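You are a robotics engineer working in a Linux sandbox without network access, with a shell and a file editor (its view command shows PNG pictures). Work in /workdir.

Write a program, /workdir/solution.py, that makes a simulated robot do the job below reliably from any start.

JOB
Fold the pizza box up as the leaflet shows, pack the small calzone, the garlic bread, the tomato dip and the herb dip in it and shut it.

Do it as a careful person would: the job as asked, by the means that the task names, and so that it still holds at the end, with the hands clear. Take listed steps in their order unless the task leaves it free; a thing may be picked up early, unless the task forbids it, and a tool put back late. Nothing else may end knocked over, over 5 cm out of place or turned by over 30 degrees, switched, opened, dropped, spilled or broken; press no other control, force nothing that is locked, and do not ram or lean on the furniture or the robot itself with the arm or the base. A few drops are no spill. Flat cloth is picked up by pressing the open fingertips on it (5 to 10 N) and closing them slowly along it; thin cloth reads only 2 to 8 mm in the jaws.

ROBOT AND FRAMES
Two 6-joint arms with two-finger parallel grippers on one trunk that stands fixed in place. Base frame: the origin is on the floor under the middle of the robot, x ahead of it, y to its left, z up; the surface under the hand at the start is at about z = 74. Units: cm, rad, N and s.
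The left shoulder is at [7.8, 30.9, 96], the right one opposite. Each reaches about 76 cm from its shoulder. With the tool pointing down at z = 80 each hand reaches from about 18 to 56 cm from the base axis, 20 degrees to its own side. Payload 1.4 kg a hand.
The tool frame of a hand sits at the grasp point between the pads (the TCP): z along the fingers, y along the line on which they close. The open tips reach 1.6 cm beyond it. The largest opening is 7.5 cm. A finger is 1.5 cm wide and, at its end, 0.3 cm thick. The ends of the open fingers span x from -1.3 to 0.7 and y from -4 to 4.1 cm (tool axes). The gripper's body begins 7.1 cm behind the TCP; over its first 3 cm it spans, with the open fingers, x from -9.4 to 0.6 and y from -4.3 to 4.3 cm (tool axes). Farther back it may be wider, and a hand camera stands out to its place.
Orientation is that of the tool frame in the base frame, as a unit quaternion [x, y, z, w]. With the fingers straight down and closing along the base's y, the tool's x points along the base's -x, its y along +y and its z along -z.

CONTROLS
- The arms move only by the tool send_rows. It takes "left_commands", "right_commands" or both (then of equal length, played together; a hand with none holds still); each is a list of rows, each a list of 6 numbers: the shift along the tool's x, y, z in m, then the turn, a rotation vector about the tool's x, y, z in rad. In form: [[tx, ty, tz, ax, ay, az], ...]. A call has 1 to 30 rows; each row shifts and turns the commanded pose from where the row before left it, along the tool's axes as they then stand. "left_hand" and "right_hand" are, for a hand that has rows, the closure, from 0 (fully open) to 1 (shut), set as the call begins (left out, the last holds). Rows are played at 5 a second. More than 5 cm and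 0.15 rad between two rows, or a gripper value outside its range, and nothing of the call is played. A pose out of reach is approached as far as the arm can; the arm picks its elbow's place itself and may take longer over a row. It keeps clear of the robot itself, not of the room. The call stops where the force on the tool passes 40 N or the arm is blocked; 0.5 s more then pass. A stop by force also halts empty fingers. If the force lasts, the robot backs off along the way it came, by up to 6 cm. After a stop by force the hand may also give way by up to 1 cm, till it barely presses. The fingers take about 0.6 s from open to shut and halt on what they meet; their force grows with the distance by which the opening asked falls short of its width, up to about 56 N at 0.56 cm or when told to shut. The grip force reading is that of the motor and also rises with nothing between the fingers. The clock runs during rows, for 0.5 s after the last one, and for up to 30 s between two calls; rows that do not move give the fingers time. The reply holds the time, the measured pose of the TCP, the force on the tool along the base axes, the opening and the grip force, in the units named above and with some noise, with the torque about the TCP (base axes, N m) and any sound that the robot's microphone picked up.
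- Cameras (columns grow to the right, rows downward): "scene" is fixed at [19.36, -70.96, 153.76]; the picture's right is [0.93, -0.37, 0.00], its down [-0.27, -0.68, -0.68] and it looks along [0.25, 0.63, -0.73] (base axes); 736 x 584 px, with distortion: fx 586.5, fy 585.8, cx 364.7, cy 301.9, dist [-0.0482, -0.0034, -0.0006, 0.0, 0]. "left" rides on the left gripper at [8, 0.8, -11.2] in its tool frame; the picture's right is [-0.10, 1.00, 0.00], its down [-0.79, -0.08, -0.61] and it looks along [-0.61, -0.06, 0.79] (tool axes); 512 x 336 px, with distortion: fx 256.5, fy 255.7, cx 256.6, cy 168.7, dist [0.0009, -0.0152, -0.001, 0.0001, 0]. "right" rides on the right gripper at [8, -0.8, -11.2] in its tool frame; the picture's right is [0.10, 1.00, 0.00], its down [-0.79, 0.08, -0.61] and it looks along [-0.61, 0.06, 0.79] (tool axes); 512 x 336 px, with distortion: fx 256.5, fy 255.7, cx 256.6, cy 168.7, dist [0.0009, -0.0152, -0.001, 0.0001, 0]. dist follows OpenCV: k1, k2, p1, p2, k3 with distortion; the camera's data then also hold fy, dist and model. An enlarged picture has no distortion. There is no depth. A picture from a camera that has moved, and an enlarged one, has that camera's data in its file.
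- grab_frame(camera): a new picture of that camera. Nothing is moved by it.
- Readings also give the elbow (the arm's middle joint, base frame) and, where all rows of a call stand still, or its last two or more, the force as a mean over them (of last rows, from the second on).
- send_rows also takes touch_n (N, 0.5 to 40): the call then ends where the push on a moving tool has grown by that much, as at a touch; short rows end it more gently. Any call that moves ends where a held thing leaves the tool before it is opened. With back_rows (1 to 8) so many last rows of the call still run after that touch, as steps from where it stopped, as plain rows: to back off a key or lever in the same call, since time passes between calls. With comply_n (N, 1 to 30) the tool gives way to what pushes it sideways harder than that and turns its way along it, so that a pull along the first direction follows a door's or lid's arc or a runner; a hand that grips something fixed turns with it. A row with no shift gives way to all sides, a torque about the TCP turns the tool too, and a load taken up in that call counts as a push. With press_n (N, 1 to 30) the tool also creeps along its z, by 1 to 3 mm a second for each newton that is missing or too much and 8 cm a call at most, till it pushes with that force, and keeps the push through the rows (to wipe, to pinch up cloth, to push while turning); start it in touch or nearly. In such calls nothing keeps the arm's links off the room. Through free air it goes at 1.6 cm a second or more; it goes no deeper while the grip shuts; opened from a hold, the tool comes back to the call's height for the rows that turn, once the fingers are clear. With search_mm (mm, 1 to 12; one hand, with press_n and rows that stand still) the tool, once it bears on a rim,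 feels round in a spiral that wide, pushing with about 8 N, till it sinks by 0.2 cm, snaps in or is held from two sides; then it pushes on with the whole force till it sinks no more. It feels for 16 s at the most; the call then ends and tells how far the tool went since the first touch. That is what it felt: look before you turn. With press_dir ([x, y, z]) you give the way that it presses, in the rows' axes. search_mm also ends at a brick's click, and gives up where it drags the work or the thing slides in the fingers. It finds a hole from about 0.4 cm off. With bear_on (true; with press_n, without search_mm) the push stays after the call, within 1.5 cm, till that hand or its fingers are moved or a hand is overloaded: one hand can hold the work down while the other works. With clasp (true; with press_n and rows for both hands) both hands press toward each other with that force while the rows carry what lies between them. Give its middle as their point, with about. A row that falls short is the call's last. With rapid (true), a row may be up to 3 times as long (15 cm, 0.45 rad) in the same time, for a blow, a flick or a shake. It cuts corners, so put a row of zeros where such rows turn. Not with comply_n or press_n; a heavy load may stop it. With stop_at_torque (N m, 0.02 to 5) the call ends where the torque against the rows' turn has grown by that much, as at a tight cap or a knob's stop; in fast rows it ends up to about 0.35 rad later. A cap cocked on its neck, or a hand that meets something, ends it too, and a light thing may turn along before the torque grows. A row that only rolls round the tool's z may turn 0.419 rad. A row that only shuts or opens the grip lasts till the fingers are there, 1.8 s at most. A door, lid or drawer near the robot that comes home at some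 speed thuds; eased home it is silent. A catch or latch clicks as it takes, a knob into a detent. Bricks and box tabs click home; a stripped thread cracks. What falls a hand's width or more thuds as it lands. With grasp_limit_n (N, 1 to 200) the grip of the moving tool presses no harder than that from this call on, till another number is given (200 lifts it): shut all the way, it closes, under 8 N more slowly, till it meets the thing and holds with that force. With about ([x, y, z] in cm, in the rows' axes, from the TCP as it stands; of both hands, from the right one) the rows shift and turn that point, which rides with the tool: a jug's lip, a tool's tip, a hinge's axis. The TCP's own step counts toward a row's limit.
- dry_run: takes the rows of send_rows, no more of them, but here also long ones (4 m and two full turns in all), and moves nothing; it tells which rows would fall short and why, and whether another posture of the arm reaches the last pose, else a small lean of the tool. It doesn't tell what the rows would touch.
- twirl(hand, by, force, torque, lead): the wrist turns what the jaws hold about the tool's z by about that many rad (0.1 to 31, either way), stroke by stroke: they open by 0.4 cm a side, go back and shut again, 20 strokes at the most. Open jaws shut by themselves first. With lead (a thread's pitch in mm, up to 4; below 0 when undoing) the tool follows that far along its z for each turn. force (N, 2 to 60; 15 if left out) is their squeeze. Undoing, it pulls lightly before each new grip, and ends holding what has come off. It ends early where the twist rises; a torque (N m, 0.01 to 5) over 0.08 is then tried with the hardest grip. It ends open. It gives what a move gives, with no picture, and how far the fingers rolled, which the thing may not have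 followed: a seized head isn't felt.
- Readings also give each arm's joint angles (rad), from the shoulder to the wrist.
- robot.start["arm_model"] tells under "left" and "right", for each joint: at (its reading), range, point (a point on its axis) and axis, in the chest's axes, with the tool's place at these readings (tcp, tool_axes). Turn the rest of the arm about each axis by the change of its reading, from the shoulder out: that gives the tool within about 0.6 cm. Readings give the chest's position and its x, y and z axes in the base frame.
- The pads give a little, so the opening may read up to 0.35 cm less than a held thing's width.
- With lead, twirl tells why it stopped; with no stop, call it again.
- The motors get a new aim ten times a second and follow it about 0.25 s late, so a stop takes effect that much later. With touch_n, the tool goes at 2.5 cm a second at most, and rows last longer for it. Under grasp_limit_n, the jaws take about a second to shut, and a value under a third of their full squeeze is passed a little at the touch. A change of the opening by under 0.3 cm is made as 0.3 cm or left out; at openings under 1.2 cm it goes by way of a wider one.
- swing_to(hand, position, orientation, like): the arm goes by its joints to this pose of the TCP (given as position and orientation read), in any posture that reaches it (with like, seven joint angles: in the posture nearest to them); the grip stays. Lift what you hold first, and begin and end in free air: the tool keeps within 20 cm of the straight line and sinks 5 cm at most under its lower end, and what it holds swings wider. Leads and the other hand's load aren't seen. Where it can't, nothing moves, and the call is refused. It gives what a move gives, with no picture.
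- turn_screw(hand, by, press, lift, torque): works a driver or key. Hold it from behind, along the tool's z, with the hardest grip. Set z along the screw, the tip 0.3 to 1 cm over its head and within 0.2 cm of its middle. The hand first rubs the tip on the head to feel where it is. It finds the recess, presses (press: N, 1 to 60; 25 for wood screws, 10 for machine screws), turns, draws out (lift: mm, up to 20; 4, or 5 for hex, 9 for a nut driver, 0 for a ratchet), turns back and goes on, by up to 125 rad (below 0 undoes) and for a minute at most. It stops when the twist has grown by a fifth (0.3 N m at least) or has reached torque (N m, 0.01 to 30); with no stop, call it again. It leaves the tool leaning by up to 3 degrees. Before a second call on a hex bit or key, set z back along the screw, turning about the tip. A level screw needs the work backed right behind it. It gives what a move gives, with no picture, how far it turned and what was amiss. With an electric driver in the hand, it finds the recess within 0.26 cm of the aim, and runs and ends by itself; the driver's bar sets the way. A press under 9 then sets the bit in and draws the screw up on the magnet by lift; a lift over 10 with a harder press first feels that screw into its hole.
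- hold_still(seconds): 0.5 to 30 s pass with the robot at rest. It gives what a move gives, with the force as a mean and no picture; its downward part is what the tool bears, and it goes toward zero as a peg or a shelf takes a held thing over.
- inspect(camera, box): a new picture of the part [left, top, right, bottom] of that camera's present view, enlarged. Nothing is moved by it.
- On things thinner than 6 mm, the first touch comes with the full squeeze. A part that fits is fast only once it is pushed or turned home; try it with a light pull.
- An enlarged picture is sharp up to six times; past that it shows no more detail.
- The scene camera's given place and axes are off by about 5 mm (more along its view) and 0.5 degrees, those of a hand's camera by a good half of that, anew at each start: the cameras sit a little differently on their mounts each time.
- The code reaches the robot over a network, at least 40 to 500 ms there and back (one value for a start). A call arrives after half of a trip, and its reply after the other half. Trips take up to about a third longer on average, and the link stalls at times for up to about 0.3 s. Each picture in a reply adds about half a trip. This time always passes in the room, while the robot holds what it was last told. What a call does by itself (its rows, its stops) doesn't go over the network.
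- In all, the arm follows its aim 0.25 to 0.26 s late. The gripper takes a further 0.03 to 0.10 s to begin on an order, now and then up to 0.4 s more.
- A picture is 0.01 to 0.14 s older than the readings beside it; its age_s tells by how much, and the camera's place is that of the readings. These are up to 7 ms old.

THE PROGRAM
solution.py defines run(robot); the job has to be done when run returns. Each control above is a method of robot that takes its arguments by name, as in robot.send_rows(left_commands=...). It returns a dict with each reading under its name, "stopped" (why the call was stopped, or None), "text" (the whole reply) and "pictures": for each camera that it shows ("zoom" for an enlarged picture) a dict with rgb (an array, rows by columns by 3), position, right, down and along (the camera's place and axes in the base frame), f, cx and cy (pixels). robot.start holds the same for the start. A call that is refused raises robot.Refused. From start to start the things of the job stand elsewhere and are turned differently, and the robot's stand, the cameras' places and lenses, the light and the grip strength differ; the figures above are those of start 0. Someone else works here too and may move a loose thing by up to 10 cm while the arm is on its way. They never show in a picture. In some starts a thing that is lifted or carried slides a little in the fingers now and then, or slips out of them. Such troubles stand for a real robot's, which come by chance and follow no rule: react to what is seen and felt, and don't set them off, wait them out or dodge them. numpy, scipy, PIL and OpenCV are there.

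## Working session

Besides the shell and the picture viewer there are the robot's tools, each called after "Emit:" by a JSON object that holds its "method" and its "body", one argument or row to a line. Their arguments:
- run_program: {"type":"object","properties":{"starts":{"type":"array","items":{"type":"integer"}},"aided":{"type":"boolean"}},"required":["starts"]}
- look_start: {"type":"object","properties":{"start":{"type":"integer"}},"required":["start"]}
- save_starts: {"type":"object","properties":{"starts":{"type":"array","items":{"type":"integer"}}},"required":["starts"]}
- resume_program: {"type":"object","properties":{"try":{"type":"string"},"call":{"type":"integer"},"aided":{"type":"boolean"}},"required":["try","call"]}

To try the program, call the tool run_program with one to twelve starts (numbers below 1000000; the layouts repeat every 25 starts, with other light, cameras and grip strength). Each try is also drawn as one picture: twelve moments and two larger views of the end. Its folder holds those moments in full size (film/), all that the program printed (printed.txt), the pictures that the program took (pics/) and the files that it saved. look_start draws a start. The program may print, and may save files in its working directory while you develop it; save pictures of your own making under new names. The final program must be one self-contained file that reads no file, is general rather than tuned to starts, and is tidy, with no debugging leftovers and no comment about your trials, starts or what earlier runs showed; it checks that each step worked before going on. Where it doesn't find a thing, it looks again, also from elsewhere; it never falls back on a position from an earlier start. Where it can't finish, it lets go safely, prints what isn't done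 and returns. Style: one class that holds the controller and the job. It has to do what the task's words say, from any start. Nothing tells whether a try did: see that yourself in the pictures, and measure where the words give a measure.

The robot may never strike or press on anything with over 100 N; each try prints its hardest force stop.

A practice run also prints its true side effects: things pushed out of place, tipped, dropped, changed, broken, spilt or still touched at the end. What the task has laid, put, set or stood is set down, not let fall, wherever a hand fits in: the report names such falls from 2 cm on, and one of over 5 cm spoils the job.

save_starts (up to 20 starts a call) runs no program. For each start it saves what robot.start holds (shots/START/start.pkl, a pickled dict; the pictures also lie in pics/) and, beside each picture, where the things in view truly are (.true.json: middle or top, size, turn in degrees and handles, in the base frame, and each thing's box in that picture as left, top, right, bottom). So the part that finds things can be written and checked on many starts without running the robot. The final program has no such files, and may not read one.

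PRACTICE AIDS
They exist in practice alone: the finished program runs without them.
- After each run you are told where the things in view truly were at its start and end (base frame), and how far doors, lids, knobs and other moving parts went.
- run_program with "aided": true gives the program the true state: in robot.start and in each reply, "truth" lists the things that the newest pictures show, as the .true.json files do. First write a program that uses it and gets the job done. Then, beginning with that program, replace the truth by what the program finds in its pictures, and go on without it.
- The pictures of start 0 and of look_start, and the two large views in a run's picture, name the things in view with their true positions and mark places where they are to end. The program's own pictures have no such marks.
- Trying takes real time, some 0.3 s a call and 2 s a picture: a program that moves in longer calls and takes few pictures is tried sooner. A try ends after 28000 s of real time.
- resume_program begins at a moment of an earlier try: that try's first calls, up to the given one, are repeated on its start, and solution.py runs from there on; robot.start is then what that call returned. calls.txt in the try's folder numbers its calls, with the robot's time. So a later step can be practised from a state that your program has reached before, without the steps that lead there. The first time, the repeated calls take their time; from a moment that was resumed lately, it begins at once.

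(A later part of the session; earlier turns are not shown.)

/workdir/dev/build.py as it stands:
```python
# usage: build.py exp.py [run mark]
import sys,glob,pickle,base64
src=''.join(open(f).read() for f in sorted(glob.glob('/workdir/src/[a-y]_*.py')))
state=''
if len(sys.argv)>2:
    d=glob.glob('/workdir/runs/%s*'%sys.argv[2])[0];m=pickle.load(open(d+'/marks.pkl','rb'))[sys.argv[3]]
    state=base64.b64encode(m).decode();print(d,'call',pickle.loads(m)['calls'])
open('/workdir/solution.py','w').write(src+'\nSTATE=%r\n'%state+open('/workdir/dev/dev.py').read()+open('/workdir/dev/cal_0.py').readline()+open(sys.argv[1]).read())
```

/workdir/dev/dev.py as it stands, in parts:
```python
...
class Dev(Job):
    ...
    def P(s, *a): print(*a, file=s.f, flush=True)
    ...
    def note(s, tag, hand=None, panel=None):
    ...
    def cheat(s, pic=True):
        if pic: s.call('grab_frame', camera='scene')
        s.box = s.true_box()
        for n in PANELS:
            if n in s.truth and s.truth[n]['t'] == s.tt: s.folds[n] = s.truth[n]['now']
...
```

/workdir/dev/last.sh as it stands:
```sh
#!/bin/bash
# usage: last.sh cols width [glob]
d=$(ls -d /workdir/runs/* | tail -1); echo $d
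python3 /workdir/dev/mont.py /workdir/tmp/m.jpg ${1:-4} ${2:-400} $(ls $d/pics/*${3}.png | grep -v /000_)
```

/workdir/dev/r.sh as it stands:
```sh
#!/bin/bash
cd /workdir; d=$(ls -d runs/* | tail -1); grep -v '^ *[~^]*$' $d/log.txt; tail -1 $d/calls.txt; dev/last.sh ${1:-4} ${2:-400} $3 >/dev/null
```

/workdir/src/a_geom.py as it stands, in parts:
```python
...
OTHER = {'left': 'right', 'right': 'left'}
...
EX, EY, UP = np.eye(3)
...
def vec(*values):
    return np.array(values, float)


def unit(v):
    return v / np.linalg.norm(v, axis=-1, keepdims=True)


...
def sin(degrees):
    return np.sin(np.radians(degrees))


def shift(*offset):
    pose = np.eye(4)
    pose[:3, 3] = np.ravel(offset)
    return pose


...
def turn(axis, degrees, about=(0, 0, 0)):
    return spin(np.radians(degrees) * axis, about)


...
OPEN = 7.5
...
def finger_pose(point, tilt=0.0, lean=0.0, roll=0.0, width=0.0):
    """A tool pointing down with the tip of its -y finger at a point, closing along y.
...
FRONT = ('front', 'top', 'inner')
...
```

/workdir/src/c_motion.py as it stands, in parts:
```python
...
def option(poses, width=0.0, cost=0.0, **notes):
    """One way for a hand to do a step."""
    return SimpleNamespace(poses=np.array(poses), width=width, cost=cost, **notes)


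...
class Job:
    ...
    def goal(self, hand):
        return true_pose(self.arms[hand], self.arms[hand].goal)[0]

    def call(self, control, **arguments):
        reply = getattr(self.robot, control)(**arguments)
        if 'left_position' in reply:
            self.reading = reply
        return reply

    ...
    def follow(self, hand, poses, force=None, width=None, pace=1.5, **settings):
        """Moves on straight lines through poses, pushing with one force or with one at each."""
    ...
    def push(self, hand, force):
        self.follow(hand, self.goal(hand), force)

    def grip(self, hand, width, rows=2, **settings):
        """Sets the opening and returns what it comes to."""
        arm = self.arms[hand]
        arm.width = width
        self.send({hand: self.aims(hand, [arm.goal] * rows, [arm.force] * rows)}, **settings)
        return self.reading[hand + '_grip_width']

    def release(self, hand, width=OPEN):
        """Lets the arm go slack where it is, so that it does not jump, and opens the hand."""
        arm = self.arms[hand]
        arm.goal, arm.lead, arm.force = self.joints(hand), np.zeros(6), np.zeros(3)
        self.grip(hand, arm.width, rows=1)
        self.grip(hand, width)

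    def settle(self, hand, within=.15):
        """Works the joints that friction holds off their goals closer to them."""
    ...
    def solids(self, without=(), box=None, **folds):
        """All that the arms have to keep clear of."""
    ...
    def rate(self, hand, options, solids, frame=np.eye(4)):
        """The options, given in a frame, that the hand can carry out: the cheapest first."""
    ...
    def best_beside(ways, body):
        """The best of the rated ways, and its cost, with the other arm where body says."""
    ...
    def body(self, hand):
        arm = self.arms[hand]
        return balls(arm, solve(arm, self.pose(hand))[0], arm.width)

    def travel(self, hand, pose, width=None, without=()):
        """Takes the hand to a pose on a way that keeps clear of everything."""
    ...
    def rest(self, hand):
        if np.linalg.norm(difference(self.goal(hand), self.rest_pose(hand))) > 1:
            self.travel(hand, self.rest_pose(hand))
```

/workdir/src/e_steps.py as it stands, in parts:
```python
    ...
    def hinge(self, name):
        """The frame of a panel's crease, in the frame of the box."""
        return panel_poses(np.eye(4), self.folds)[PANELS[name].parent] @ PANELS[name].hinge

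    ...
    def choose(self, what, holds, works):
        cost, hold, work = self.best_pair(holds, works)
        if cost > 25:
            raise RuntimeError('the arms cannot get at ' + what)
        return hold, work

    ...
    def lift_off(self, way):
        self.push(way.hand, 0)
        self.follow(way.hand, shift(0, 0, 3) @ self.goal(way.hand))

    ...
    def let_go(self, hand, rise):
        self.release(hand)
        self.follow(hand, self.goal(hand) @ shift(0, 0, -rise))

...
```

Emit:
{"method": "resume_program", "body": {
  "try": "045_start0",
  "call": 413,
  "aided": true
}}

```text
start 0: the program ran to its end; ended at 463 s after 36 calls; force stops 0; side effects: none; picture: runs/046_start0/film.png
truly, at the start (base frame, cm): pizza box middle [47.5, -14.2, 74.1], turned -1.0 degrees; small calzone middle [54.0, 33.8, 76.5], turned 142.0 degrees; pizza box inside top [47.5, -14.0, 74.3], turned -1.0 degrees; garlic bread middle [43.7, 42.0, 76.2], turned 142.0 degrees; tomato dip middle [33.7, -41.8, 75.5], turned -107.0 degrees; herb dip middle [56.1, -43.2, 75.5], turned 125.0 degrees; serving board middle [49.4, 37.6, 74.5], turned 52.0 degrees; pizza box left side middle [35.4, -13.9, 74.1], turned to 0.0 degrees (shut 90.0, open 0.0); pizza box left front ear middle [35.1, -26.7, 74.1], turned to -0.0 degrees (shut 90.0, open 0.0); pizza box left back ear middle [35.7, -1.3, 74.1], turned to 0.0 degrees (shut 90.0, open 0.0); pizza box lid flap middle [48.4, 22.2, 74.1], turned to 0.0 degrees (shut 90.0, open 0.0); pizza box front wall middle [47.2, -26.8, 74.1], turned to -0.0 degrees (shut 90.0, open 0.0); pizza box back wall middle [47.8, -1.6, 74.1], turned to -0.0 degrees (shut 90.0, open 0.0); pizza box wall top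 middle [47.1, -29.6, 74.1], turned to -0.0 degrees (shut 90.0, open 0.0); pizza box inner wall middle [47.1, -32.4, 74.1], turned to 0.0 degrees (shut 90.0, open 0.0); pizza box left lid wing middle [37.0, 11.1, 74.1], turned to 0.0 degrees (shut 90.0, open 0.0)
truly, at the end (base frame, cm): pizza box middle [39.5, -4.4, 74.1], turned 19.0 degrees; small calzone middle [54.0, 33.8, 76.5], turned 142.0 degrees; pizza box inside top [39.4, -4.2, 74.3], turned 19.0 degrees; garlic bread middle [43.7, 42.0, 76.2], turned 142.0 degrees; tomato dip middle [33.7, -41.8, 75.5], turned -107.0 degrees; herb dip middle [56.1, -43.2, 75.5], turned 125.0 degrees; pizza box lid flap middle [27.5, 30.0, 74.2], turned to 0.0 degrees (shut 90.0, open 0.0); pizza box lid middle [31.4, 19.0, 74.2], turned to -0.0 degrees (shut 90.0, open 0.0); pizza box right lid wing middle [41.8, 22.9, 74.2], turned to 1.3 degrees (shut 90.0, open 0.0); pizza box left front ear middle [36.3, -15.9, 76.7], turned to 89.6 degrees (shut 90.0, open 0.0); serving board middle [49.4, 37.6, 74.5], turned 52.0 degrees; pizza box left lid wing middle [20.7, 15.6, 74.2], turned to 1.3 degrees (shut 90.0, open 0.0); pizza box wall top middle [42.7, -13.7, 79.2], turned to 69.9 degrees (shut 90.0, open 0.0); pizza box front wall middle [42.8, -14.0, 76.6], turned to 89.7 degrees (shut 90.0, open 0.0); pizza box inner wall middle [42.6, -13.3, 76.9], turned to 107.3 degrees (shut 90.0, open 0.0); pizza box left side middle [30.3, -7.6, 76.6], turned to 88.3 degrees (shut 90.0, open 0.0)
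truly, parts that move: pizza box left side turns from 90 (shut) to 0 (open) degrees: 0 at the start, 0 to 90.6 on the way, 88.3 at the end; pizza box left front ear turns from 90 (shut) to 0 (open) degrees: -0 at the start, -0 to 98 on the way, 89.6 at the end; pizza box left back ear turns from 90 (shut) to 0 (open) degrees: 0 at the start, 0 to 68.2 on the way, 68.2 at the end; pizza box lid flap turns from 90 (shut) to 0 (open) degrees: 0 at the start, 0 to 0 on the way, 0 at the end; pizza box front wall turns from 90 (shut) to 0 (open) degrees: -0 at the start, -0 to 90.8 on the way, 89.7 at the end; pizza box back wall turns from 90 (shut) to 0 (open) degrees: -0 at the start, -0 to -0 on the way, 0 at the end; pizza box wall top turns from 90 (shut) to 0 (open) degrees: -0 at the start, -0 to 98.3 on the way, 69.9 at the end; pizza box inner wall turns from 90 (shut) to 0 (open) degrees: 0 at the start, 0 to 109 on the way, 107.3 at the end
```

```bash
cd /workdir && dev/r.sh 2 600
```

```text
34.32091425684504
press 6 r [-0.5 -9.5 5.3] e [-0.5 0.1 -0.2] F [-1. -1. 8.] w7.49 pb=[39.5, -4.4, 74.1]/19/0 ls=88 lfe=90 lbe=68 fr=90 to=70 in=108 lw=1 rfe=90 rs=88 rbe=71 rw=1
press 12 r [-0.5 -9.5 5.2] e [-0.5 0.1 -0.3] F [-2. -1. 16.] w7.49
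press 18 r [-0.6 -9.6 5.1] e [-0.6 0. -0.4] F [-3. -2. 21.] w7.49
press 24 r [-0.8 -9.6 4.6] e [-0.8 -0. -0.8] F [-4. -2. 25.] w7.49
press 30 r [-1. -9.7 4.5] e [-1. -0. -1.] F [-5. -2. 30.] w7.45
finger_force: 0.1
right_joint angles: [0.377, 0.658, 0.0, 1.667, 0.85, 1.234, -1.548]
right_elbow: [22.91, -23.3, 116.89]
right joints allow a turn about the tool's z of: [3.665, -0.349]
chest position: [-0.08, 0.01, 96.0]
chest axes: [[1.0, 0.0, 0.0008], [0.0, 1.0, -0.0001], [-0.0008, 0.0001, 1.0]]
off r [-0.1 -9.5 8.5] e [-0.1 0.2 0. ] F [-1. 1. -1.] w7.49
seen in=107
== seat: call 449, 463 s
449 463.2 s grab_frame
```

View /workdir/tmp/m.jpg

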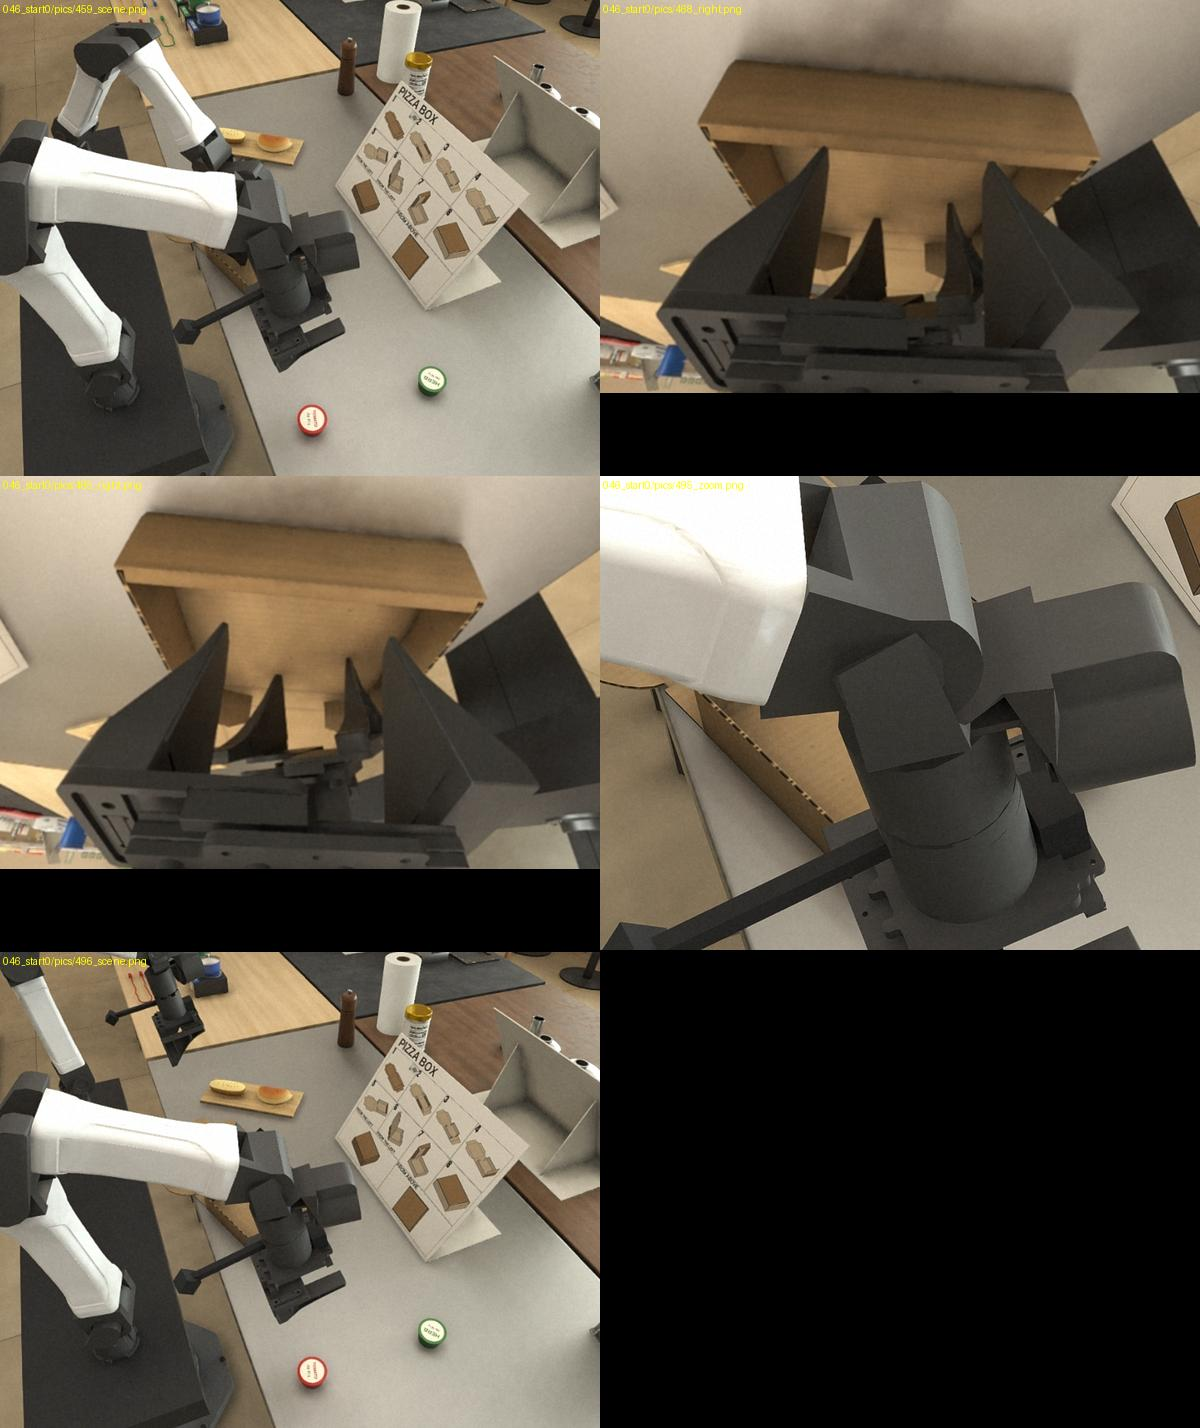

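```bash
cd /workdir && cat > dev/x8.py <<'E'
def seat2(s):
    hand = 'right'
    H = s.box @ s.hinge('front')
    opts = [option([H @ finger_pose(vec(0, .4, z), 0, lean, roll) for z in (8, .5)], 4, lean ** 2 / 500) for roll in (0, 180) for lean in (-20, -10, 0, 10, 20)]
    w = s.rate(hand, opts, s.solids(FRONT + ('left front ear', 'right front ear')))[0]
    s.travel(hand, w.poses[0], 4); s.follow(hand, w.poses[1]); s.settle(hand); s.note('around', hand)
    for k in range(3):
        s.grip(hand, 0, 5); s.note('squeeze', hand)
    s.P(s.reading['text'][:200])
    s.push(hand, -10 * UP); s.note('down', hand)
    s.let_go(hand, 9); s.note('off', hand); s.call('grab_frame', camera=hand)
    s.call('hold_still', seconds=10); s.cheat(); s.note('seen')
STEPS = [seat2]
E
python3 dev/build.py dev/x8.py 046 seat
```

```text
/workdir/runs/046_start0 call 449
```

Emit:
{"method": "resume_program", "body": {
  "try": "046_start0",
  "call": 449,
  "aided": true
}}

```text
start 0: the program ran to its end; ended at 494 s after 25 calls; force stops 0; side effects: none; picture: runs/047_start0/film.png
truly, at the start (base frame, cm): pizza box middle [47.5, -14.2, 74.1], turned -1.0 degrees; small calzone middle [54.0, 33.8, 76.5], turned 142.0 degrees; pizza box inside top [47.5, -14.0, 74.3], turned -1.0 degrees; garlic bread middle [43.7, 42.0, 76.2], turned 142.0 degrees; tomato dip middle [33.7, -41.8, 75.5], turned -107.0 degrees; herb dip middle [56.1, -43.2, 75.5], turned 125.0 degrees; serving board middle [49.4, 37.6, 74.5], turned 52.0 degrees; pizza box left side middle [35.4, -13.9, 74.1], turned to 0.0 degrees (shut 90.0, open 0.0); pizza box left front ear middle [35.1, -26.7, 74.1], turned to -0.0 degrees (shut 90.0, open 0.0); pizza box left back ear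 middle [35.7, -1.3, 74.1], turned to 0.0 degrees (shut 90.0, open 0.0); pizza box lid flap middle [48.4, 22.2, 74.1], turned to 0.0 degrees (shut 90.0, open 0.0); pizza box front wall middle [47.2, -26.8, 74.1], turned to -0.0 degrees (shut 90.0, open 0.0); pizza box back wall middle [47.8, -1.6, 74.1], turned to -0.0 degrees (shut 90.0, open 0.0); pizza box wall top middle [47.1, -29.6, 74.1], turned to -0.0 degrees (shut 90.0, open 0.0); pizza box inner wall middle [47.1, -32.4, 74.1], turned to 0.0 degrees (shut 90.0, open 0.0); pizza box left lid wing middle [37.0, 11.1, 74.1], turned to 0.0 degrees (shut 90.0, open 0.0)
truly, at the end (base frame, cm): pizza box middle [39.6, -4.9, 74.2], turned 19.0 degrees; small calzone middle [54.0, 33.8, 76.5], turned 142.0 degrees; pizza box inside top [39.6, -4.7, 74.3], turned 19.0 degrees; tomato dip middle [33.7, -41.8, 75.5], turned -107.0 degrees; herb dip middle [56.1, -43.2, 75.5], turned 125.0 degrees; pizza box inner wall middle [43.0, -14.7, 79.2], turned to 63.4 degrees (shut 90.0, open 0.0); pizza box wall top middle [43.8, -17.0, 78.5], turned to 53.2 degrees (shut 90.0, open 0.0); pizza box front wall middle [43.4, -15.8, 76.2], turned to 55.0 degrees (shut 90.0, open 0.0); pizza box left front ear middle [36.4, -16.6, 76.7], turned to 85.7 degrees (shut 90.0, open 0.0); pizza box right front ear middle [49.4, -12.2, 76.7], turned to 85.9 degrees (shut 90.0, open 0.0); pizza box left side middle [30.4, -8.0, 76.6], turned to 87.3 degrees (shut 90.0, open 0.0); pizza box right side middle [48.9, -1.7, 76.6], turned to 87.6 degrees (shut 90.0, open 0.0); pizza box lid flap middle [27.9, 29.6, 74.2], turned to 0.0 degrees (shut 90.0, open 0.0); pizza box left back ear middle [29.3, 3.1, 76.7], turned to 68.0 degrees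 (shut 90.0, open 0.0); pizza box right back ear middle [43.0, 7.6, 76.7], turned to 71.0 degrees (shut 90.0, open 0.0); pizza box back wall middle [35.6, 7.1, 74.2], turned to 0.0 degrees (shut 90.0, open 0.0)
truly, parts that move: pizza box left side turns from 90 (shut) to 0 (open) degrees: 0 at the start, 0 to 88.3 on the way, 87.3 at the end; pizza box left front ear turns from 90 (shut) to 0 (open) degrees: -0 at the start, -0 to 89.6 on the way, 85.7 at the end; pizza box left back ear turns from 90 (shut) to 0 (open) degrees: 0 at the start, 0 to 68.2 on the way, 68 at the end; pizza box lid flap turns from 90 (shut) to 0 (open) degrees: 0 at the start, 0 to 0 on the way, 0 at the end; pizza box front wall turns from 90 (shut) to 0 (open) degrees: -0 at the start, -0 to 90 on the way, 55 at the end; pizza box back wall turns from 90 (shut) to 0 (open) degrees: -0 at the start, -0 to -0 on the way, 0 at the end; pizza box wall top turns from 90 (shut) to 0 (open) degrees: -0 at the start, -0 to 69.9 on the way, 53.2 at the end; pizza box inner wall turns from 90 (shut) to 0 (open) degrees: 0 at the start, 0 to 110.6 on the way, 63.4 at the end
```

```bash
cd /workdir && dev/r.sh 2 600
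```

```text
around r [ 0. -9.8 0.5] e [ 0. -0. -0.1] F [ 1. 1. -1.] w4.02 pb=[39.5, -4.4, 74.2]/19/0 ls=88 lfe=90 lbe=68 fr=90 to=70 in=107 lw=1 rfe=90 rs=88 rbe=71 rw=1
squeeze r [ 0.1 -9.8 0.5] e [ 0.1 -0.1 -0.1] F [ 1. 0. -0.] w0.82 pb=[39.5, -4.2, 74.2]/19/0 in=111
squeeze r [ 0.1 -9.8 0.5] e [ 0.1 -0.1 -0.1] F [ 1. 0. -0.] w0.82
squeeze r [ 0.1 -9.8 0.5] e [ 0.1 -0.1 -0.1] F [ 1. 0. -0.] w0.82
time_s: 476.6
left_position: [29.4, 35.96, 94.55]
left_orientation: [0.014, 0.994, 0.01, 0.112]
left_wrist_force: [1.5, -0.7, -0.5]
left_mean force: [1.5, 0.47, 0.58]
left_moment: [0.04, -0.01, 0.03]
down r [-0.1 -9.8 0.4] e [-0.1 -0. -0.2] F [1. 1. 2.] w0.82
off r [-1.7 -9.8 9.1] e [-0.1 0. -0.2] F [-0. -0. -1.] w7.49 pb=[39.6, -4.9, 74.2]/19/0 ls=87 lfe=86 fr=55 to=53 in=63 rfe=86
seen
== seat2: call 474, 494 s
474 494.3 s grab_frame
```

```bash
cd /workdir && cat > dev/x8.py <<'E'
def seat2(s):
    hand = 'right'
    H = s.box @ s.hinge('front')
    def ang(tag): s.P(tag, [s.truth[n]['now'] for n in FRONT], s.reading['right_grip_width'], s.reading['right_finger_force'])
    opts = [option([H @ finger_pose(vec(0, .4, z), 0, lean, roll) for z in (8, .7)], 4, lean ** 2 / 500) for roll in (0, 180) for lean in (-20, -10, 0, 10, 20)]
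    w = s.rate(hand, opts, s.solids(FRONT + ('left front ear', 'right front ear')))[0]
    s.travel(hand, w.poses[0], 4); s.follow(hand, w.poses[1]); s.settle(hand); s.note('around', hand); s.call('grab_frame', camera=hand)
    for f in (8, 11, 14, 17, 20, 25, 30, 40, 25, 15, 11, 8, 6, 4, 2):
        s.grip(hand, 0, 5, grasp_limit_n=f); ang(f)
    s.release(hand); ang('open'); s.call('grab_frame', camera=hand)
    s.follow(hand, shift(8 * UP) @ s.goal(hand)); ang('up')
    s.P(s.truth['inner'], s.truth['top'], s.truth['front'])
STEPS = [seat2]
E
python3 dev/build.py dev/x8.py 046 seat
```

```text
/workdir/runs/046_start0 call 449
```

Emit:
{"method": "resume_program", "body": {
  "try": "046_start0",
  "call": 449,
  "aided": true
}}

```text
start 0: the program ran to its end; ended at 508 s after 50 calls; force stops 0; side effects: none; picture: runs/048_start0/film.png
truly, at the start (base frame, cm): pizza box middle [47.5, -14.2, 74.1], turned -1.0 degrees; small calzone middle [54.0, 33.8, 76.5], turned 142.0 degrees; pizza box inside top [47.5, -14.0, 74.3], turned -1.0 degrees; garlic bread middle [43.7, 42.0, 76.2], turned 142.0 degrees; tomato dip middle [33.7, -41.8, 75.5], turned -107.0 degrees; herb dip middle [56.1, -43.2, 75.5], turned 125.0 degrees; serving board middle [49.4, 37.6, 74.5], turned 52.0 degrees; pizza box left side middle [35.4, -13.9, 74.1], turned to 0.0 degrees (shut 90.0, open 0.0); pizza box left front ear middle [35.1, -26.7, 74.1], turned to -0.0 degrees (shut 90.0, open 0.0); pizza box left back ear middle [35.7, -1.3, 74.1], turned to 0.0 degrees (shut 90.0, open 0.0); pizza box lid flap middle [48.4, 22.2, 74.1], turned to 0.0 degrees (shut 90.0, open 0.0); pizza box front wall middle [47.2, -26.8, 74.1], turned to -0.0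 degrees (shut 90.0, open 0.0); pizza box back wall middle [47.8, -1.6, 74.1], turned to -0.0 degrees (shut 90.0, open 0.0); pizza box wall top middle [47.1, -29.6, 74.1], turned to -0.0 degrees (shut 90.0, open 0.0); pizza box inner wall middle [47.1, -32.4, 74.1], turned to 0.0 degrees (shut 90.0, open 0.0); pizza box left lid wing middle [37.0, 11.1, 74.1], turned to 0.0 degrees (shut 90.0, open 0.0)
truly, at the end (base frame, cm): pizza box middle [39.6, -4.5, 74.2], turned 19.0 degrees; small calzone middle [54.0, 33.8, 76.5], turned 142.0 degrees; pizza box inside top [39.5, -4.3, 74.3], turned 19.0 degrees; garlic bread middle [43.7, 42.0, 76.2], turned 142.0 degrees; tomato dip middle [33.7, -41.8, 75.5], turned -107.0 degrees; herb dip middle [56.1, -43.2, 75.5], turned 125.0 degrees; pizza box wall top middle [42.8, -13.8, 79.2], turned to 69.8 degrees (shut 90.0, open 0.0); pizza box inner wall middle [42.6, -13.4, 76.9], turned to 108.5 degrees (shut 90.0, open 0.0); pizza box front wall middle [42.9, -14.1, 76.6], turned to 89.8 degrees (shut 90.0, open 0.0); pizza box right front ear middle [49.2, -11.6, 76.7], turned to 89.6 degrees (shut 90.0, open 0.0); pizza box left side middle [30.4, -7.6, 76.6], turned to 88.4 degrees (shut 90.0, open 0.0); pizza box right side middle [48.8, -1.4, 76.6], turned to 88.4 degrees (shut 90.0, open 0.0); pizza box lid flap middle [27.9, 30.0, 74.2], turned to 0.0 degrees (shut 90.0, open 0.0); pizza box left back ear middle [29.3, 3.5, 76.7], turned to 68.1 degrees (shut 90.0, open 0.0); pizza box right back ear middle [42.9, 7.9, 76.7], turned to 71.1 degrees (shut 90.0, open 0.0); pizza box back wall middle [35.5, 7.5, 74.2], turned to -0.1 degrees (shut 90.0, open 0.0)
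truly, parts that move: pizza box left side turns from 90 (shut) to 0 (open) degrees: 0 at the start, 0 to 88.4 on the way, 88.4 at the end; pizza box left front ear turns from 90 (shut) to 0 (open) degrees: -0 at the start, -0 to 89.6 on the way, 89.6 at the end; pizza box left back ear turns from 90 (shut) to 0 (open) degrees: 0 at the start, 0 to 68.2 on the way, 68.1 at the end; pizza box lid flap turns from 90 (shut) to 0 (open) degrees: 0 at the start, 0 to 0 on the way, 0 at the end; pizza box front wall turns from 90 (shut) to 0 (open) degrees: -0 at the start, -0 to 89.9 on the way, 89.8 at the end; pizza box back wall turns from 90 (shut) to 0 (open) degrees: -0 at the start, -0.2 to -0 on the way, -0.1 at the end; pizza box wall top turns from 90 (shut) to 0 (open) degrees: -0 at the start, -0 to 70.8 on the way, 69.8 at the end; pizza box inner wall turns from 90 (shut) to 0 (open) degrees: 0 at the start, 0 to 109.5 on the way, 108.5 at the end
```

```bash
cd /workdir && dev/r.sh 2 600
```

```text
around r [ 0. -9.9 0.9] e [ 0. -0.1 0.1] F [ 1. -1. 1.] w4.02 pb=[39.5, -4.4, 74.1]/19/0 ls=88 lfe=90 lbe=68 fr=90 to=70 in=107 lw=1 rfe=90 rs=88 rbe=71 rw=1
8 [89.9, 70.6, 109.5] 0.94 6.5
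11 [89.9, 70.8, 109.4] 0.86 34.4
14 [89.9, 70.8, 109.4] 0.86 34.9
17 [89.9, 70.8, 109.4] 0.86 34.4
20 [89.9, 70.8, 109.4] 0.86 34.4
25 [89.9, 70.8, 109.4] 0.86 34.5
30 [89.9, 70.8, 109.4] 0.86 34.6
40 [89.9, 70.8, 109.4] 0.86 40.4
25 [89.9, 70.8, 109.4] 0.86 41.1
15 [89.9, 70.8, 109.4] 0.86 40.8
11 [89.9, 70.8, 109.4] 0.86 41.2
8 [89.9, 70.8, 109.4] 0.86 40.6
6 [89.9, 70.8, 109.4] 0.86 41.3
4 [89.9, 70.8, 109.4] 0.86 40.8
2 [89.9, 70.8, 109.4] 0.86 40.6
open [89.8, 69.8, 108.5] 7.49 0.1
up [89.8, 69.8, 108.5] 7.49 0.0
{'name': 'pizza box inner wall', 'centre': [42.6, -13.4, 76.9], 'handles': [[42.6, -13.4, 75.3]], 'moves': 'turns', 'axis': [-0.95, -0.32, 0.0], 'pivot': [42.7, -13.5, 79.3], 'now': 108.5, 'shut_open': [90.0, 0.0], 't': 499} {'name': 'pizza box wall top', 'centre': [42.8, -13.8, 79.2], 'moves': 'turns', 'axis': [-0.95, -0.32, 0.0], 'pivot': [42.9, -14.1, 79.1], 'now': 69.8, 'shut_open': [90.0, 0.0], 't': 499} {'name': 'pizza box front wall', 'centre': [42.9, -14.1, 76.6], 'moves': 'turns', 'axis': [-0.95, -0.32, 0.0], 'pivot': [42.9, -14.1, 74.1], 'now': 89.8, 'shut_open': [90.0, 0.0], 't': 499}
== seat2: call 499, 508 s
499 508.2 s send_rows
```

```bash
cd /workdir
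cat > dev/x8.py <<'E'
def peek(s, hand, target, direction, dist, half=60):
    opts = []
    for yaw, lean in itertools.product(range(0, 360, 20), range(-60, 61, 15)):
        R = turn(UP, yaw) @ finger_pose(0, lean=lean); R[:3, 3] = 0
        d = R[:3, :3] @ unit(vec(-.4, 0, .9))
        opts.append(option([shift(target - dist * d - R[:3, :3] @ (8, 0, -11.2)) @ R], OPEN, 30 * (1 - d @ unit(direction))))
    cost, w = s.best_beside(s.rate(hand, opts, s.solids(), s.box), s.body(OTHER[hand]))
    s.travel(hand, w.poses[0], OPEN); s.call('grab_frame', camera=hand)
    s.call('inspect', camera=hand, box=[256 - half, int(108 - half * .66), 256 + half, int(108 + half * .66)])
def seat3(s):
    hand = 'right'
    def ang(tag): s.P(tag, [s.truth[n]['now'] for n in FRONT], s.reading['right_grip_width'], s.reading['right_finger_force'])
    s.rest('right'); s.cheat()
    peek(s, 'left', vec(5, -9.4, .3), vec(0, -1, -.9), 22)
    H = s.box @ s.hinge('front'); free = s.solids(FRONT + ('left front ear', 'right front ear'))
    pin = [option([H @ finger_pose(vec(x, .4, z), 0, lean, roll) for z in (7, .9 + .55 * abs(sin(lean)))], 3, lean ** 2 / 2000) for x in (-5, -3, 0, 3, 5) for roll in (0, 180) for lean in range(-40, 41, 10)]
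    top = [option([H @ shift(x, .6, z) @ turn(UP, yaw) @ finger_pose(0, lean=lean, tilt=tilt) for z in (8, 5.4)], 0, (lean ** 2 + tilt ** 2) / 2000) for x in (-8, -6, 6, 8) for yaw in range(0, 360, 30) for lean in range(-45, 46, 15) for tilt in (-30, 0, 30)]
    t, w = s.choose('seat', s.rate('left', top, free), s.rate(hand, pin, free))
    s.rest('left')
    s.travel(hand, w.poses[0], 3); s.follow(hand, w.poses[1]); s.settle(hand); s.note('around', hand)
    s.grip(hand, 0, 8, grasp_limit_n=8); ang('pinched')
    s.travel('left', t.poses[0], 0); s.follow('left', shift(.6 * UP) @ t.poses[1]); s.settle('left'); s.follow('left', t.poses[1], pace=.5)
    for f in (5, 10, 15, 20, 27):
        s.push('left', -f * UP); s.note('press %d' % f, 'left'); ang('')
    s.call('grab_frame', camera='left')
    s.lift_off(t); s.rest('left')
    s.release(hand); ang('open')
    s.follow(hand, shift(8 * UP) @ s.goal(hand)); ang('up'); s.rest('right')
    peek(s, 'left', vec(5, -9.4, .3), vec(0, -1, -.9), 22)
STEPS = [seat3]
E
python3 dev/build.py dev/x8.py 048 seat2
```

```text
/workdir/runs/048_start0 call 499
```

Emit:
{"method": "resume_program", "body": {
  "try": "048_start0",
  "call": 499,
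  "aided": true
}}

```text
start 0: the program ran to its end; ended at 548 s after 36 calls; force stops 0; side effects: pz box front is still touched; pz box roll is still touched; pz box inner is still touched; picture: runs/049_start0/film.png
truly, at the start (base frame, cm): pizza box middle [47.5, -14.2, 74.1], turned -1.0 degrees; small calzone middle [54.0, 33.8, 76.5], turned 142.0 degrees; pizza box inside top [47.5, -14.0, 74.3], turned -1.0 degrees; garlic bread middle [43.7, 42.0, 76.2], turned 142.0 degrees; tomato dip middle [33.7, -41.8, 75.5], turned -107.0 degrees; herb dip middle [56.1, -43.2, 75.5], turned 125.0 degrees; serving board middle [49.4, 37.6, 74.5], turned 52.0 degrees; pizza box left side middle [35.4, -13.9, 74.1], turned to 0.0 degrees (shut 90.0, open 0.0); pizza box left front ear middle [35.1, -26.7, 74.1], turned to -0.0 degrees (shut 90.0, open 0.0); pizza box left back ear middle [35.7, -1.3, 74.1], turned to 0.0 degrees (shut 90.0, open 0.0); pizza box lid flap middle [48.4, 22.2, 74.1], turned to 0.0 degrees (shut 90.0, open 0.0); pizza box front wall middle [47.2, -26.8, 74.1], turned to -0.0 degrees (shut 90.0, open 0.0); pizza box back wall middle [47.8, -1.6, 74.1], turned to -0.0 degrees (shut 90.0, open 0.0); pizza box wall top middle [47.1, -29.6, 74.1], turned to -0.0 degrees (shut 90.0, open 0.0); pizza box inner wall middle [47.1, -32.4, 74.1], turned to 0.0 degrees (shut 90.0, open 0.0); pizza box left lid wing middle [37.0, 11.1, 74.1], turned to 0.0 degrees (shut 90.0, open 0.0)
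truly, at the end (base frame, cm): pizza box middle [39.6, -4.2, 74.2], turned 19.0 degrees; small calzone middle [54.0, 33.8, 76.5], turned 142.0 degrees; pizza box inside top [39.6, -4.0, 74.3], turned 19.0 degrees; garlic bread middle [43.7, 42.0, 76.2], turned 142.0 degrees; tomato dip middle [33.7, -41.8, 75.5], turned -107.0 degrees; herb dip middle [56.1, -43.2, 75.5], turned 125.0 degrees; pizza box left front ear middle [36.4, -15.7, 76.7], turned to 89.6 degrees (shut 90.0, open 0.0); pizza box right front ear middle [49.2, -11.3, 76.7], turned to 89.6 degrees (shut 90.0, open 0.0); pizza box front wall middle [42.9, -13.8, 76.6], turned to 89.6 degrees (shut 90.0, open 0.0); pizza box inner wall middle [42.7, -13.2, 76.8], turned to 100.1 degrees (shut 90.0, open 0.0); pizza box wall top middle [42.8, -13.5, 79.1], turned to 80.3 degrees (shut 90.0, open 0.0); pizza box right side middle [48.8, -1.0, 76.6], turned to 88.8 degrees (shut 90.0, open 0.0); pizza box left side middle [30.4, -7.3, 76.6], turned to 88.8 degrees (shut 90.0, open 0.0); pizza box right back ear middle [42.8, 8.3, 76.7], turned to 71.0 degrees (shut 90.0, open 0.0); pizza box left back ear middle [29.3, 3.7, 76.7], turned to 68.1 degrees (shut 90.0, open 0.0); box leaflet middle [73.5, -7.8, 87.3], turned -89.0 degrees
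truly, parts that move: pizza box left side turns from 90 (shut) to 0 (open) degrees: 0 at the start, 0 to 88.8 on the way, 88.8 at the end; pizza box left front ear turns from 90 (shut) to 0 (open) degrees: -0 at the start, -0 to 89.6 on the way, 89.6 at the end; pizza box left back ear turns from 90 (shut) to 0 (open) degrees: 0 at the start, 0 to 68.2 on the way, 68.1 at the end; pizza box lid flap turns from 90 (shut) to 0 (open) degrees: 0 at the start, 0 to 0 on the way, 0 at the end; pizza box front wall turns from 90 (shut) to 0 (open) degrees: -0 at the start, -0 to 89.9 on the way, 89.6 at the end; pizza box back wall turns from 90 (shut) to 0 (open) degrees: -0 at the start, -0.6 to -0 on the way, -0 at the end; pizza box wall top turns from 90 (shut) to 0 (open) degrees: -0 at the start, -0 to 80.3 on the way, 80.3 at the end; pizza box inner wall turns from 90 (shut) to 0 (open) degrees: 0 at the start, 0 to 109.5 on the way, 100.1 at the end
```

```bash
cd /workdir && dev/r.sh 3 500
```

```text
plan seat 154 25 hold 0.9 work 0.5 crowd 0.26
around r [-5.1 -9.8 1.2] e [-0.1 0. -0.1] F [ 0. 0. -1.] w3.00 pb=[39.6, -4.2, 74.1]/19/0 ls=88 lfe=90 lbe=68 fr=90 to=70 in=109 lw=1 rfe=90 rs=88 rbe=71 rw=1
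pinched [89.9, 71.2, 108.9] 0.9 9.2
press 5 l [ 8. -9.5 5.4] e [-0. 0.1 -0.1] F [-1. 0. 6.] w0.00 pb=[39.6, -4.2, 74.2]/19/0 to=71
 [89.9, 71.4, 108.8] 0.9 9.1
press 10 l [ 7.9 -9.4 5.2] e [-0.1 0.1 -0.3] F [-0. -1. 12.] w0.00
 [89.9, 71.4, 108.7] 0.9 9.1
press 15 l [ 7.5 -9.2 4.7] e [-0.5 0.3 -0.8] F [-1. -0. 19.] w0.00 ls=89 to=73 in=107 rs=89
 [89.8, 73.2, 107.0] 0.94 9.7
press 20 l [ 7.3 -9.1 4.4] e [-0.7 0.5 -1.2] F [ 0. -1. 21.] w0.00 to=76 in=105
 [89.8, 75.8, 104.5] 0.94 9.7
!! 534 heard click, click
!! 534 stops so far 1
!! 534 stopped in row 2 (left hand) the arm was blocked; the commanded pose is now the measured one
_ not in s.done: step(s); s.mark(step.__name__)
  File "solution.py", line 972, in seat3
    s.push('left', -f * UP); s.note('press %d' % f, 'left'); ang('')
  File "solution.py", line 455, in push
    self.follow(hand, self.goal(hand), force)
  File "solution.py", line 447, in follow
    self.send({hand: self.aims(hand, solve_true(arm, way), pushes)}, **settings)
  File "solution.py", line 908, in send
    Job.send(s, aims, **k)
  File "solution.py", line 407, in send
    self.break_off(aims, 'a move was stopped')
  File "solution.py", line 414, in break_off
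    raise RuntimeError(why)
RuntimeError: a move was stopped
end to=80 in=100
535 548.3 s grab_frame
```

View /workdir/tmp/m.jpg

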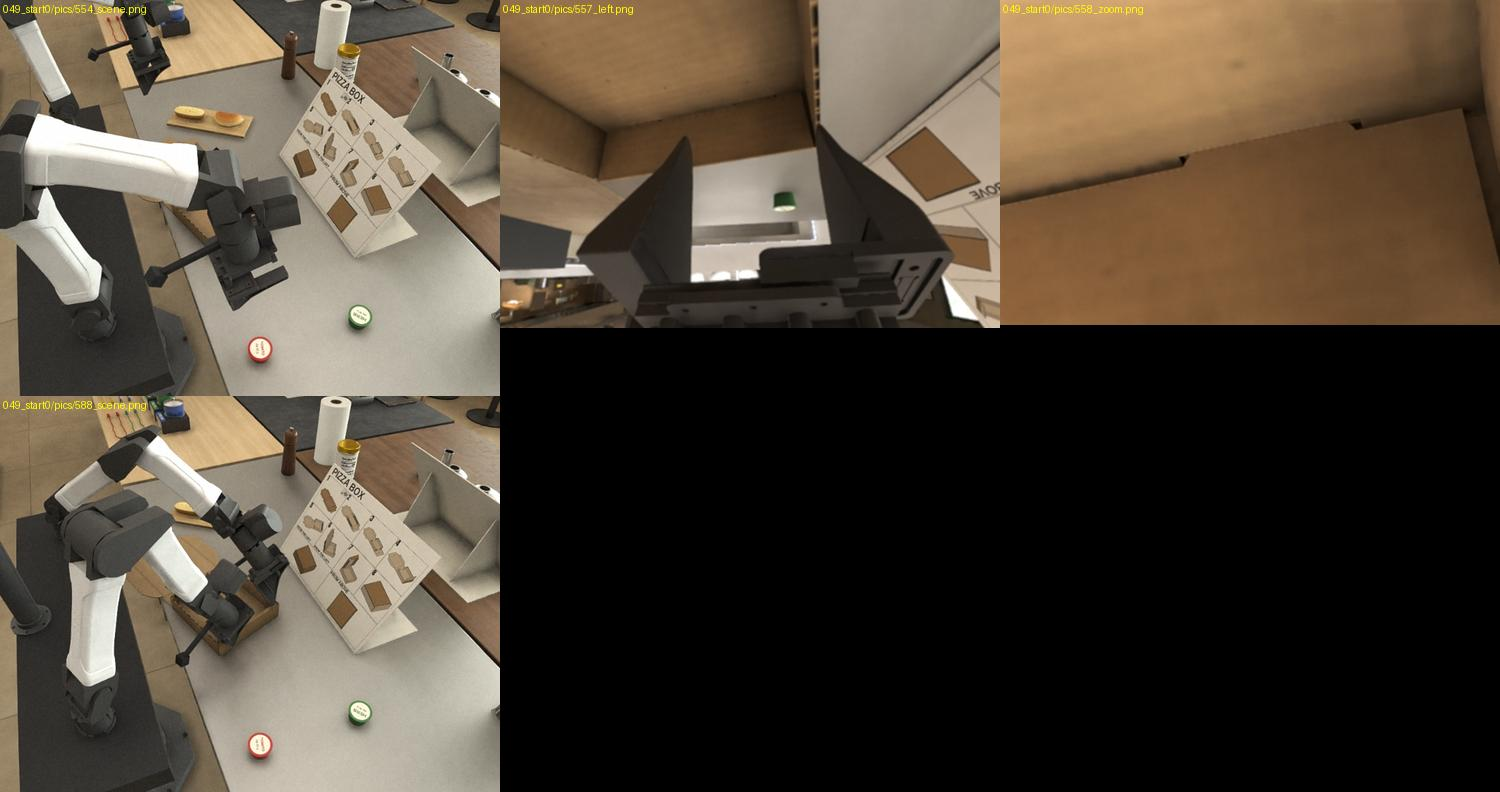

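```bash
cd /workdir
python3 - <<'E'
s=open('/workdir/dev/x8.py').read()
s=s[:s.index('def seat3')]+'''
def seat3(s):
    hand = 'right'
    def ang(tag): s.P(tag, [s.truth[n]['now'] for n in FRONT], s.reading['right_grip_width'], s.reading['right_finger_force'])
    s.cheat()
    H = s.box @ s.hinge('front'); free = s.solids(FRONT + ('left front ear', 'right front ear'))
    pin = [option([H @ finger_pose(vec(0, .4, z), 0, lean, roll) for z in (7, 1.6, .5)], 3, lean ** 2 / 200) for roll in (0, 180) for lean in range(-20, 21, 10)]
    w = s.rate(hand, pin, free)[0]
    for f in (8, 13):
        s.travel(hand, w.poses[0], 3); s.follow(hand, w.poses[1]); s.settle(hand); s.note('around', hand)
        s.grip(hand, 0, 8, grasp_limit_n=f); ang('pinched')
        for g in (12, 20, 26, 32):
            s.push(hand, -g * UP); s.note('press %d' % g, hand); ang('')
        s.release(hand, 3); ang('open'); s.follow(hand, w.poses[0])
    opts = [option([H @ shift(0, .6, z) @ turn(UP, yaw) @ finger_pose(0, lean=lean) for z in (8, 5.3)], OPEN, lean ** 2 / 500) for yaw in (90, 270) for lean in (-20, -10, 0, 10, 20)]
    w = s.rate(hand, opts, free)[0]
    s.travel(hand, w.poses[0], OPEN); s.follow(hand, shift(.7 * UP) @ w.poses[1]); s.settle(hand)
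    s.follow(hand, w.poses[1], pace=.5)
    for f in (10, 18, 25, 32):
        s.push(hand, -f * UP); s.note('press %d' % f, hand); ang('')
    s.lift_off(w); ang('off')
STEPS = [seat3]
'''
open('/workdir/dev/x8.py','w').write(s)
E
python3 dev/build.py dev/x8.py 048 seat2
```

```text
/workdir/runs/048_start0 call 499
```

Emit:
{"method": "resume_program", "body": {
  "try": "048_start0",
  "call": 499,
  "aided": true
}}

```text
start 0: the program ran to its end; ended at 572 s after 79 calls; force stops 0; side effects: none; picture: runs/050_start0/film.png
truly, at the start (base frame, cm): pizza box middle [47.5, -14.2, 74.1], turned -1.0 degrees; small calzone middle [54.0, 33.8, 76.5], turned 142.0 degrees; pizza box inside top [47.5, -14.0, 74.3], turned -1.0 degrees; garlic bread middle [43.7, 42.0, 76.2], turned 142.0 degrees; tomato dip middle [33.7, -41.8, 75.5], turned -107.0 degrees; herb dip middle [56.1, -43.2, 75.5], turned 125.0 degrees; serving board middle [49.4, 37.6, 74.5], turned 52.0 degrees; pizza box left side middle [35.4, -13.9, 74.1], turned to 0.0 degrees (shut 90.0, open 0.0); pizza box left front ear middle [35.1, -26.7, 74.1], turned to -0.0 degrees (shut 90.0, open 0.0); pizza box left back ear middle [35.7, -1.3, 74.1], turned to 0.0 degrees (shut 90.0, open 0.0); pizza box lid flap middle [48.4, 22.2, 74.1], turned to 0.0 degrees (shut 90.0, open 0.0); pizza box front wall middle [47.2, -26.8, 74.1], turned to -0.0 degrees (shut 90.0, open 0.0); pizza box back wall middle [47.8, -1.6, 74.1], turned to -0.0 degrees (shut 90.0, open 0.0); pizza box wall top middle [47.1, -29.6, 74.1], turned to -0.0 degrees (shut 90.0, open 0.0); pizza box inner wall middle [47.1, -32.4, 74.1], turned to 0.0 degrees (shut 90.0, open 0.0); pizza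 box left lid wing middle [37.0, 11.1, 74.1], turned to 0.0 degrees (shut 90.0, open 0.0)
truly, at the end (base frame, cm): pizza box middle [39.5, -4.5, 74.2], turned 19.0 degrees; small calzone middle [54.0, 33.8, 76.5], turned 142.0 degrees; pizza box inside top [39.5, -4.3, 74.3], turned 19.0 degrees; garlic bread middle [43.7, 42.0, 76.2], turned 142.0 degrees; tomato dip middle [33.7, -41.8, 75.5], turned -107.0 degrees; herb dip middle [56.1, -43.2, 75.5], turned 125.0 degrees; pizza box wall top middle [42.7, -13.8, 79.1], turned to 88.2 degrees (shut 90.0, open 0.0); pizza box inner wall middle [42.6, -13.5, 76.7], turned to 91.0 degrees (shut 90.0, open 0.0); pizza box front wall middle [42.8, -14.1, 76.6], turned to 89.4 degrees (shut 90.0, open 0.0); pizza box right front ear middle [49.1, -11.6, 76.6], turned to 89.6 degrees (shut 90.0, open 0.0); pizza box left side middle [30.4, -7.6, 76.6], turned to 89.1 degrees (shut 90.0, open 0.0); pizza box right side middle [48.7, -1.4, 76.6], turned to 89.1 degrees (shut 90.0, open 0.0); pizza box lid flap middle [27.8, 29.9, 74.2], turned to 0.0 degrees (shut 90.0, open 0.0); pizza box right back ear middle [42.8, 7.9, 76.6], turned to 70.9 degrees (shut 90.0, open 0.0); pizza box left back ear middle [29.3, 3.5, 76.6], turned to 68.0 degrees (shut 90.0, open 0.0); pizza box back wall middle [35.4, 7.4, 74.2], turned to -0.0 degrees (shut 90.0, open 0.0)
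truly, parts that move: pizza box left side turns from 90 (shut) to 0 (open) degrees: 0 at the start, 0 to 89.1 on the way, 89.1 at the end; pizza box left front ear turns from 90 (shut) to 0 (open) degrees: -0 at the start, -0 to -0 on the way, -0 at the end; pizza box left back ear turns from 90 (shut) to 0 (open) degrees: 0 at the start, 0 to 68.1 on the way, 68 at the end; pizza box lid flap turns from 90 (shut) to 0 (open) degrees: 0 at the start, 0 to 0 on the way, 0 at the end; pizza box front wall turns from 90 (shut) to 0 (open) degrees: -0 at the start, -0 to 89.9 on the way, 89.4 at the end; pizza box back wall turns from 90 (shut) to 0 (open) degrees: -0 at the start, -0.3 to -0 on the way, -0 at the end; pizza box wall top turns from 90 (shut) to 0 (open) degrees: -0 at the start, -0 to 88.2 on the way, 88.2 at the end; pizza box inner wall turns from 90 (shut) to 0 (open) degrees: 0 at the start, 0 to 109.2 on the way, 91 at the end
```

```bash
cd /workdir && cat $(ls -d runs/* | tail -1)/log.txt
```

```text
around r [ 0. -9.9 1.6] e [ 0. -0.1 -0.1] F [-0. 0. -2.] w3.00 pb=[39.6, -4.5, 74.2]/19/0 ls=88 lfe=90 lbe=68 fr=90 to=70 in=109 lw=1 rfe=90 rs=88 rbe=71 rw=1
pinched [89.9, 70.9, 109.2] 0.9 9.0
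press 12 r [ 0.2 -9.8 1.7] e [ 0.2 -0.1 -0. ] F [ 1. -0. 5.] w0.90 pb=[39.6, -4.4, 74.2]/19/0 to=71
 [89.9, 71.0, 109.1] 0.9 8.8
press 20 r [ 0.2 -9.8 1.6] e [ 0.2 -0.1 -0.1] F [-0. -0. 9.] w0.94 to=72 in=108
 [89.9, 72.0, 108.1] 0.94 8.6
!! 518 heard click, click
press 26 r [ 0.2 -9.8 1.5] e [ 0.2 -0. -0.2] F [ 0. 0. 15.] w0.94 ls=89 to=81 in=100 rs=89
 [89.8, 80.7, 99.8] 0.94 10.1
press 32 r [-0. -9.8 0.3] e [-0. -0. -1.4] F [ 1. 0. 15.] w0.94 pb=[39.5, -4.4, 74.2]/19/0 in=99
 [89.6, 81.3, 99.1] 0.94 10.4
open [89.5, 80.8, 98.2] 3.0 0.0
around r [-0.3 -9.7 1.7] e [-0.3 0. -0. ] F [ 1. -0. -1.] w3.00 in=98
pinched [89.6, 81.3, 99.2] 0.9 34.6
press 12 r [-0.7 -9.8 1.5] e [-0.7 0. -0.3] F [ 4. -1. 9.] w0.90 pb=[39.5, -4.5, 74.1]/19/0 in=99
 [89.7, 81.3, 99.2] 0.9 34.4
press 20 r [-0.8 -9.7 1.4] e [-0.8 0. -0.4] F [ 3. -1. 17.] w0.90
 [89.7, 81.3, 99.2] 0.9 34.4
press 26 r [-1. -9.8 1.2] e [-1. 0. -0.6] F [ 3. -0. 20.] w0.90
 [89.7, 81.3, 99.2] 0.9 34.6
press 32 r [-1.1 -9.8 1.1] e [-1.1 0. -0.6] F [ 2. 0. 26.] w0.90 pb=[39.5, -4.5, 74.2]/19/0
 [89.7, 81.3, 99.2] 0.9 34.4
open [89.5, 80.7, 98.4] 2.96 0.0
press 10 r [-0.7 -9.7 5.1] e [-0.7 -0.1 -0.3] F [-2. 0. 12.] w7.45 in=98
 [89.6, 80.7, 98.4] 7.45 0.0
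press 18 r [-0.7 -9.6 5. ] e [-0.7 -0.1 -0.5] F [-4. 1. 20.] w7.45 to=84 in=95
 [89.6, 84.4, 94.8] 7.45 0.1
press 25 r [-1. -9.7 4.5] e [-1. -0.1 -0.9] F [-3. -0. 26.] w7.45 to=88 in=91
 [89.7, 88.1, 91.1] 7.45 0.2
press 32 r [-1.1 -9.7 4.3] e [-1.1 -0.1 -1.1] F [-6. -0. 32.] w7.45
 [89.7, 88.1, 91.1] 7.45 0.1
off [89.4, 88.2, 91.0] 7.49 0.0
== seat3: call 578, 572 s
```

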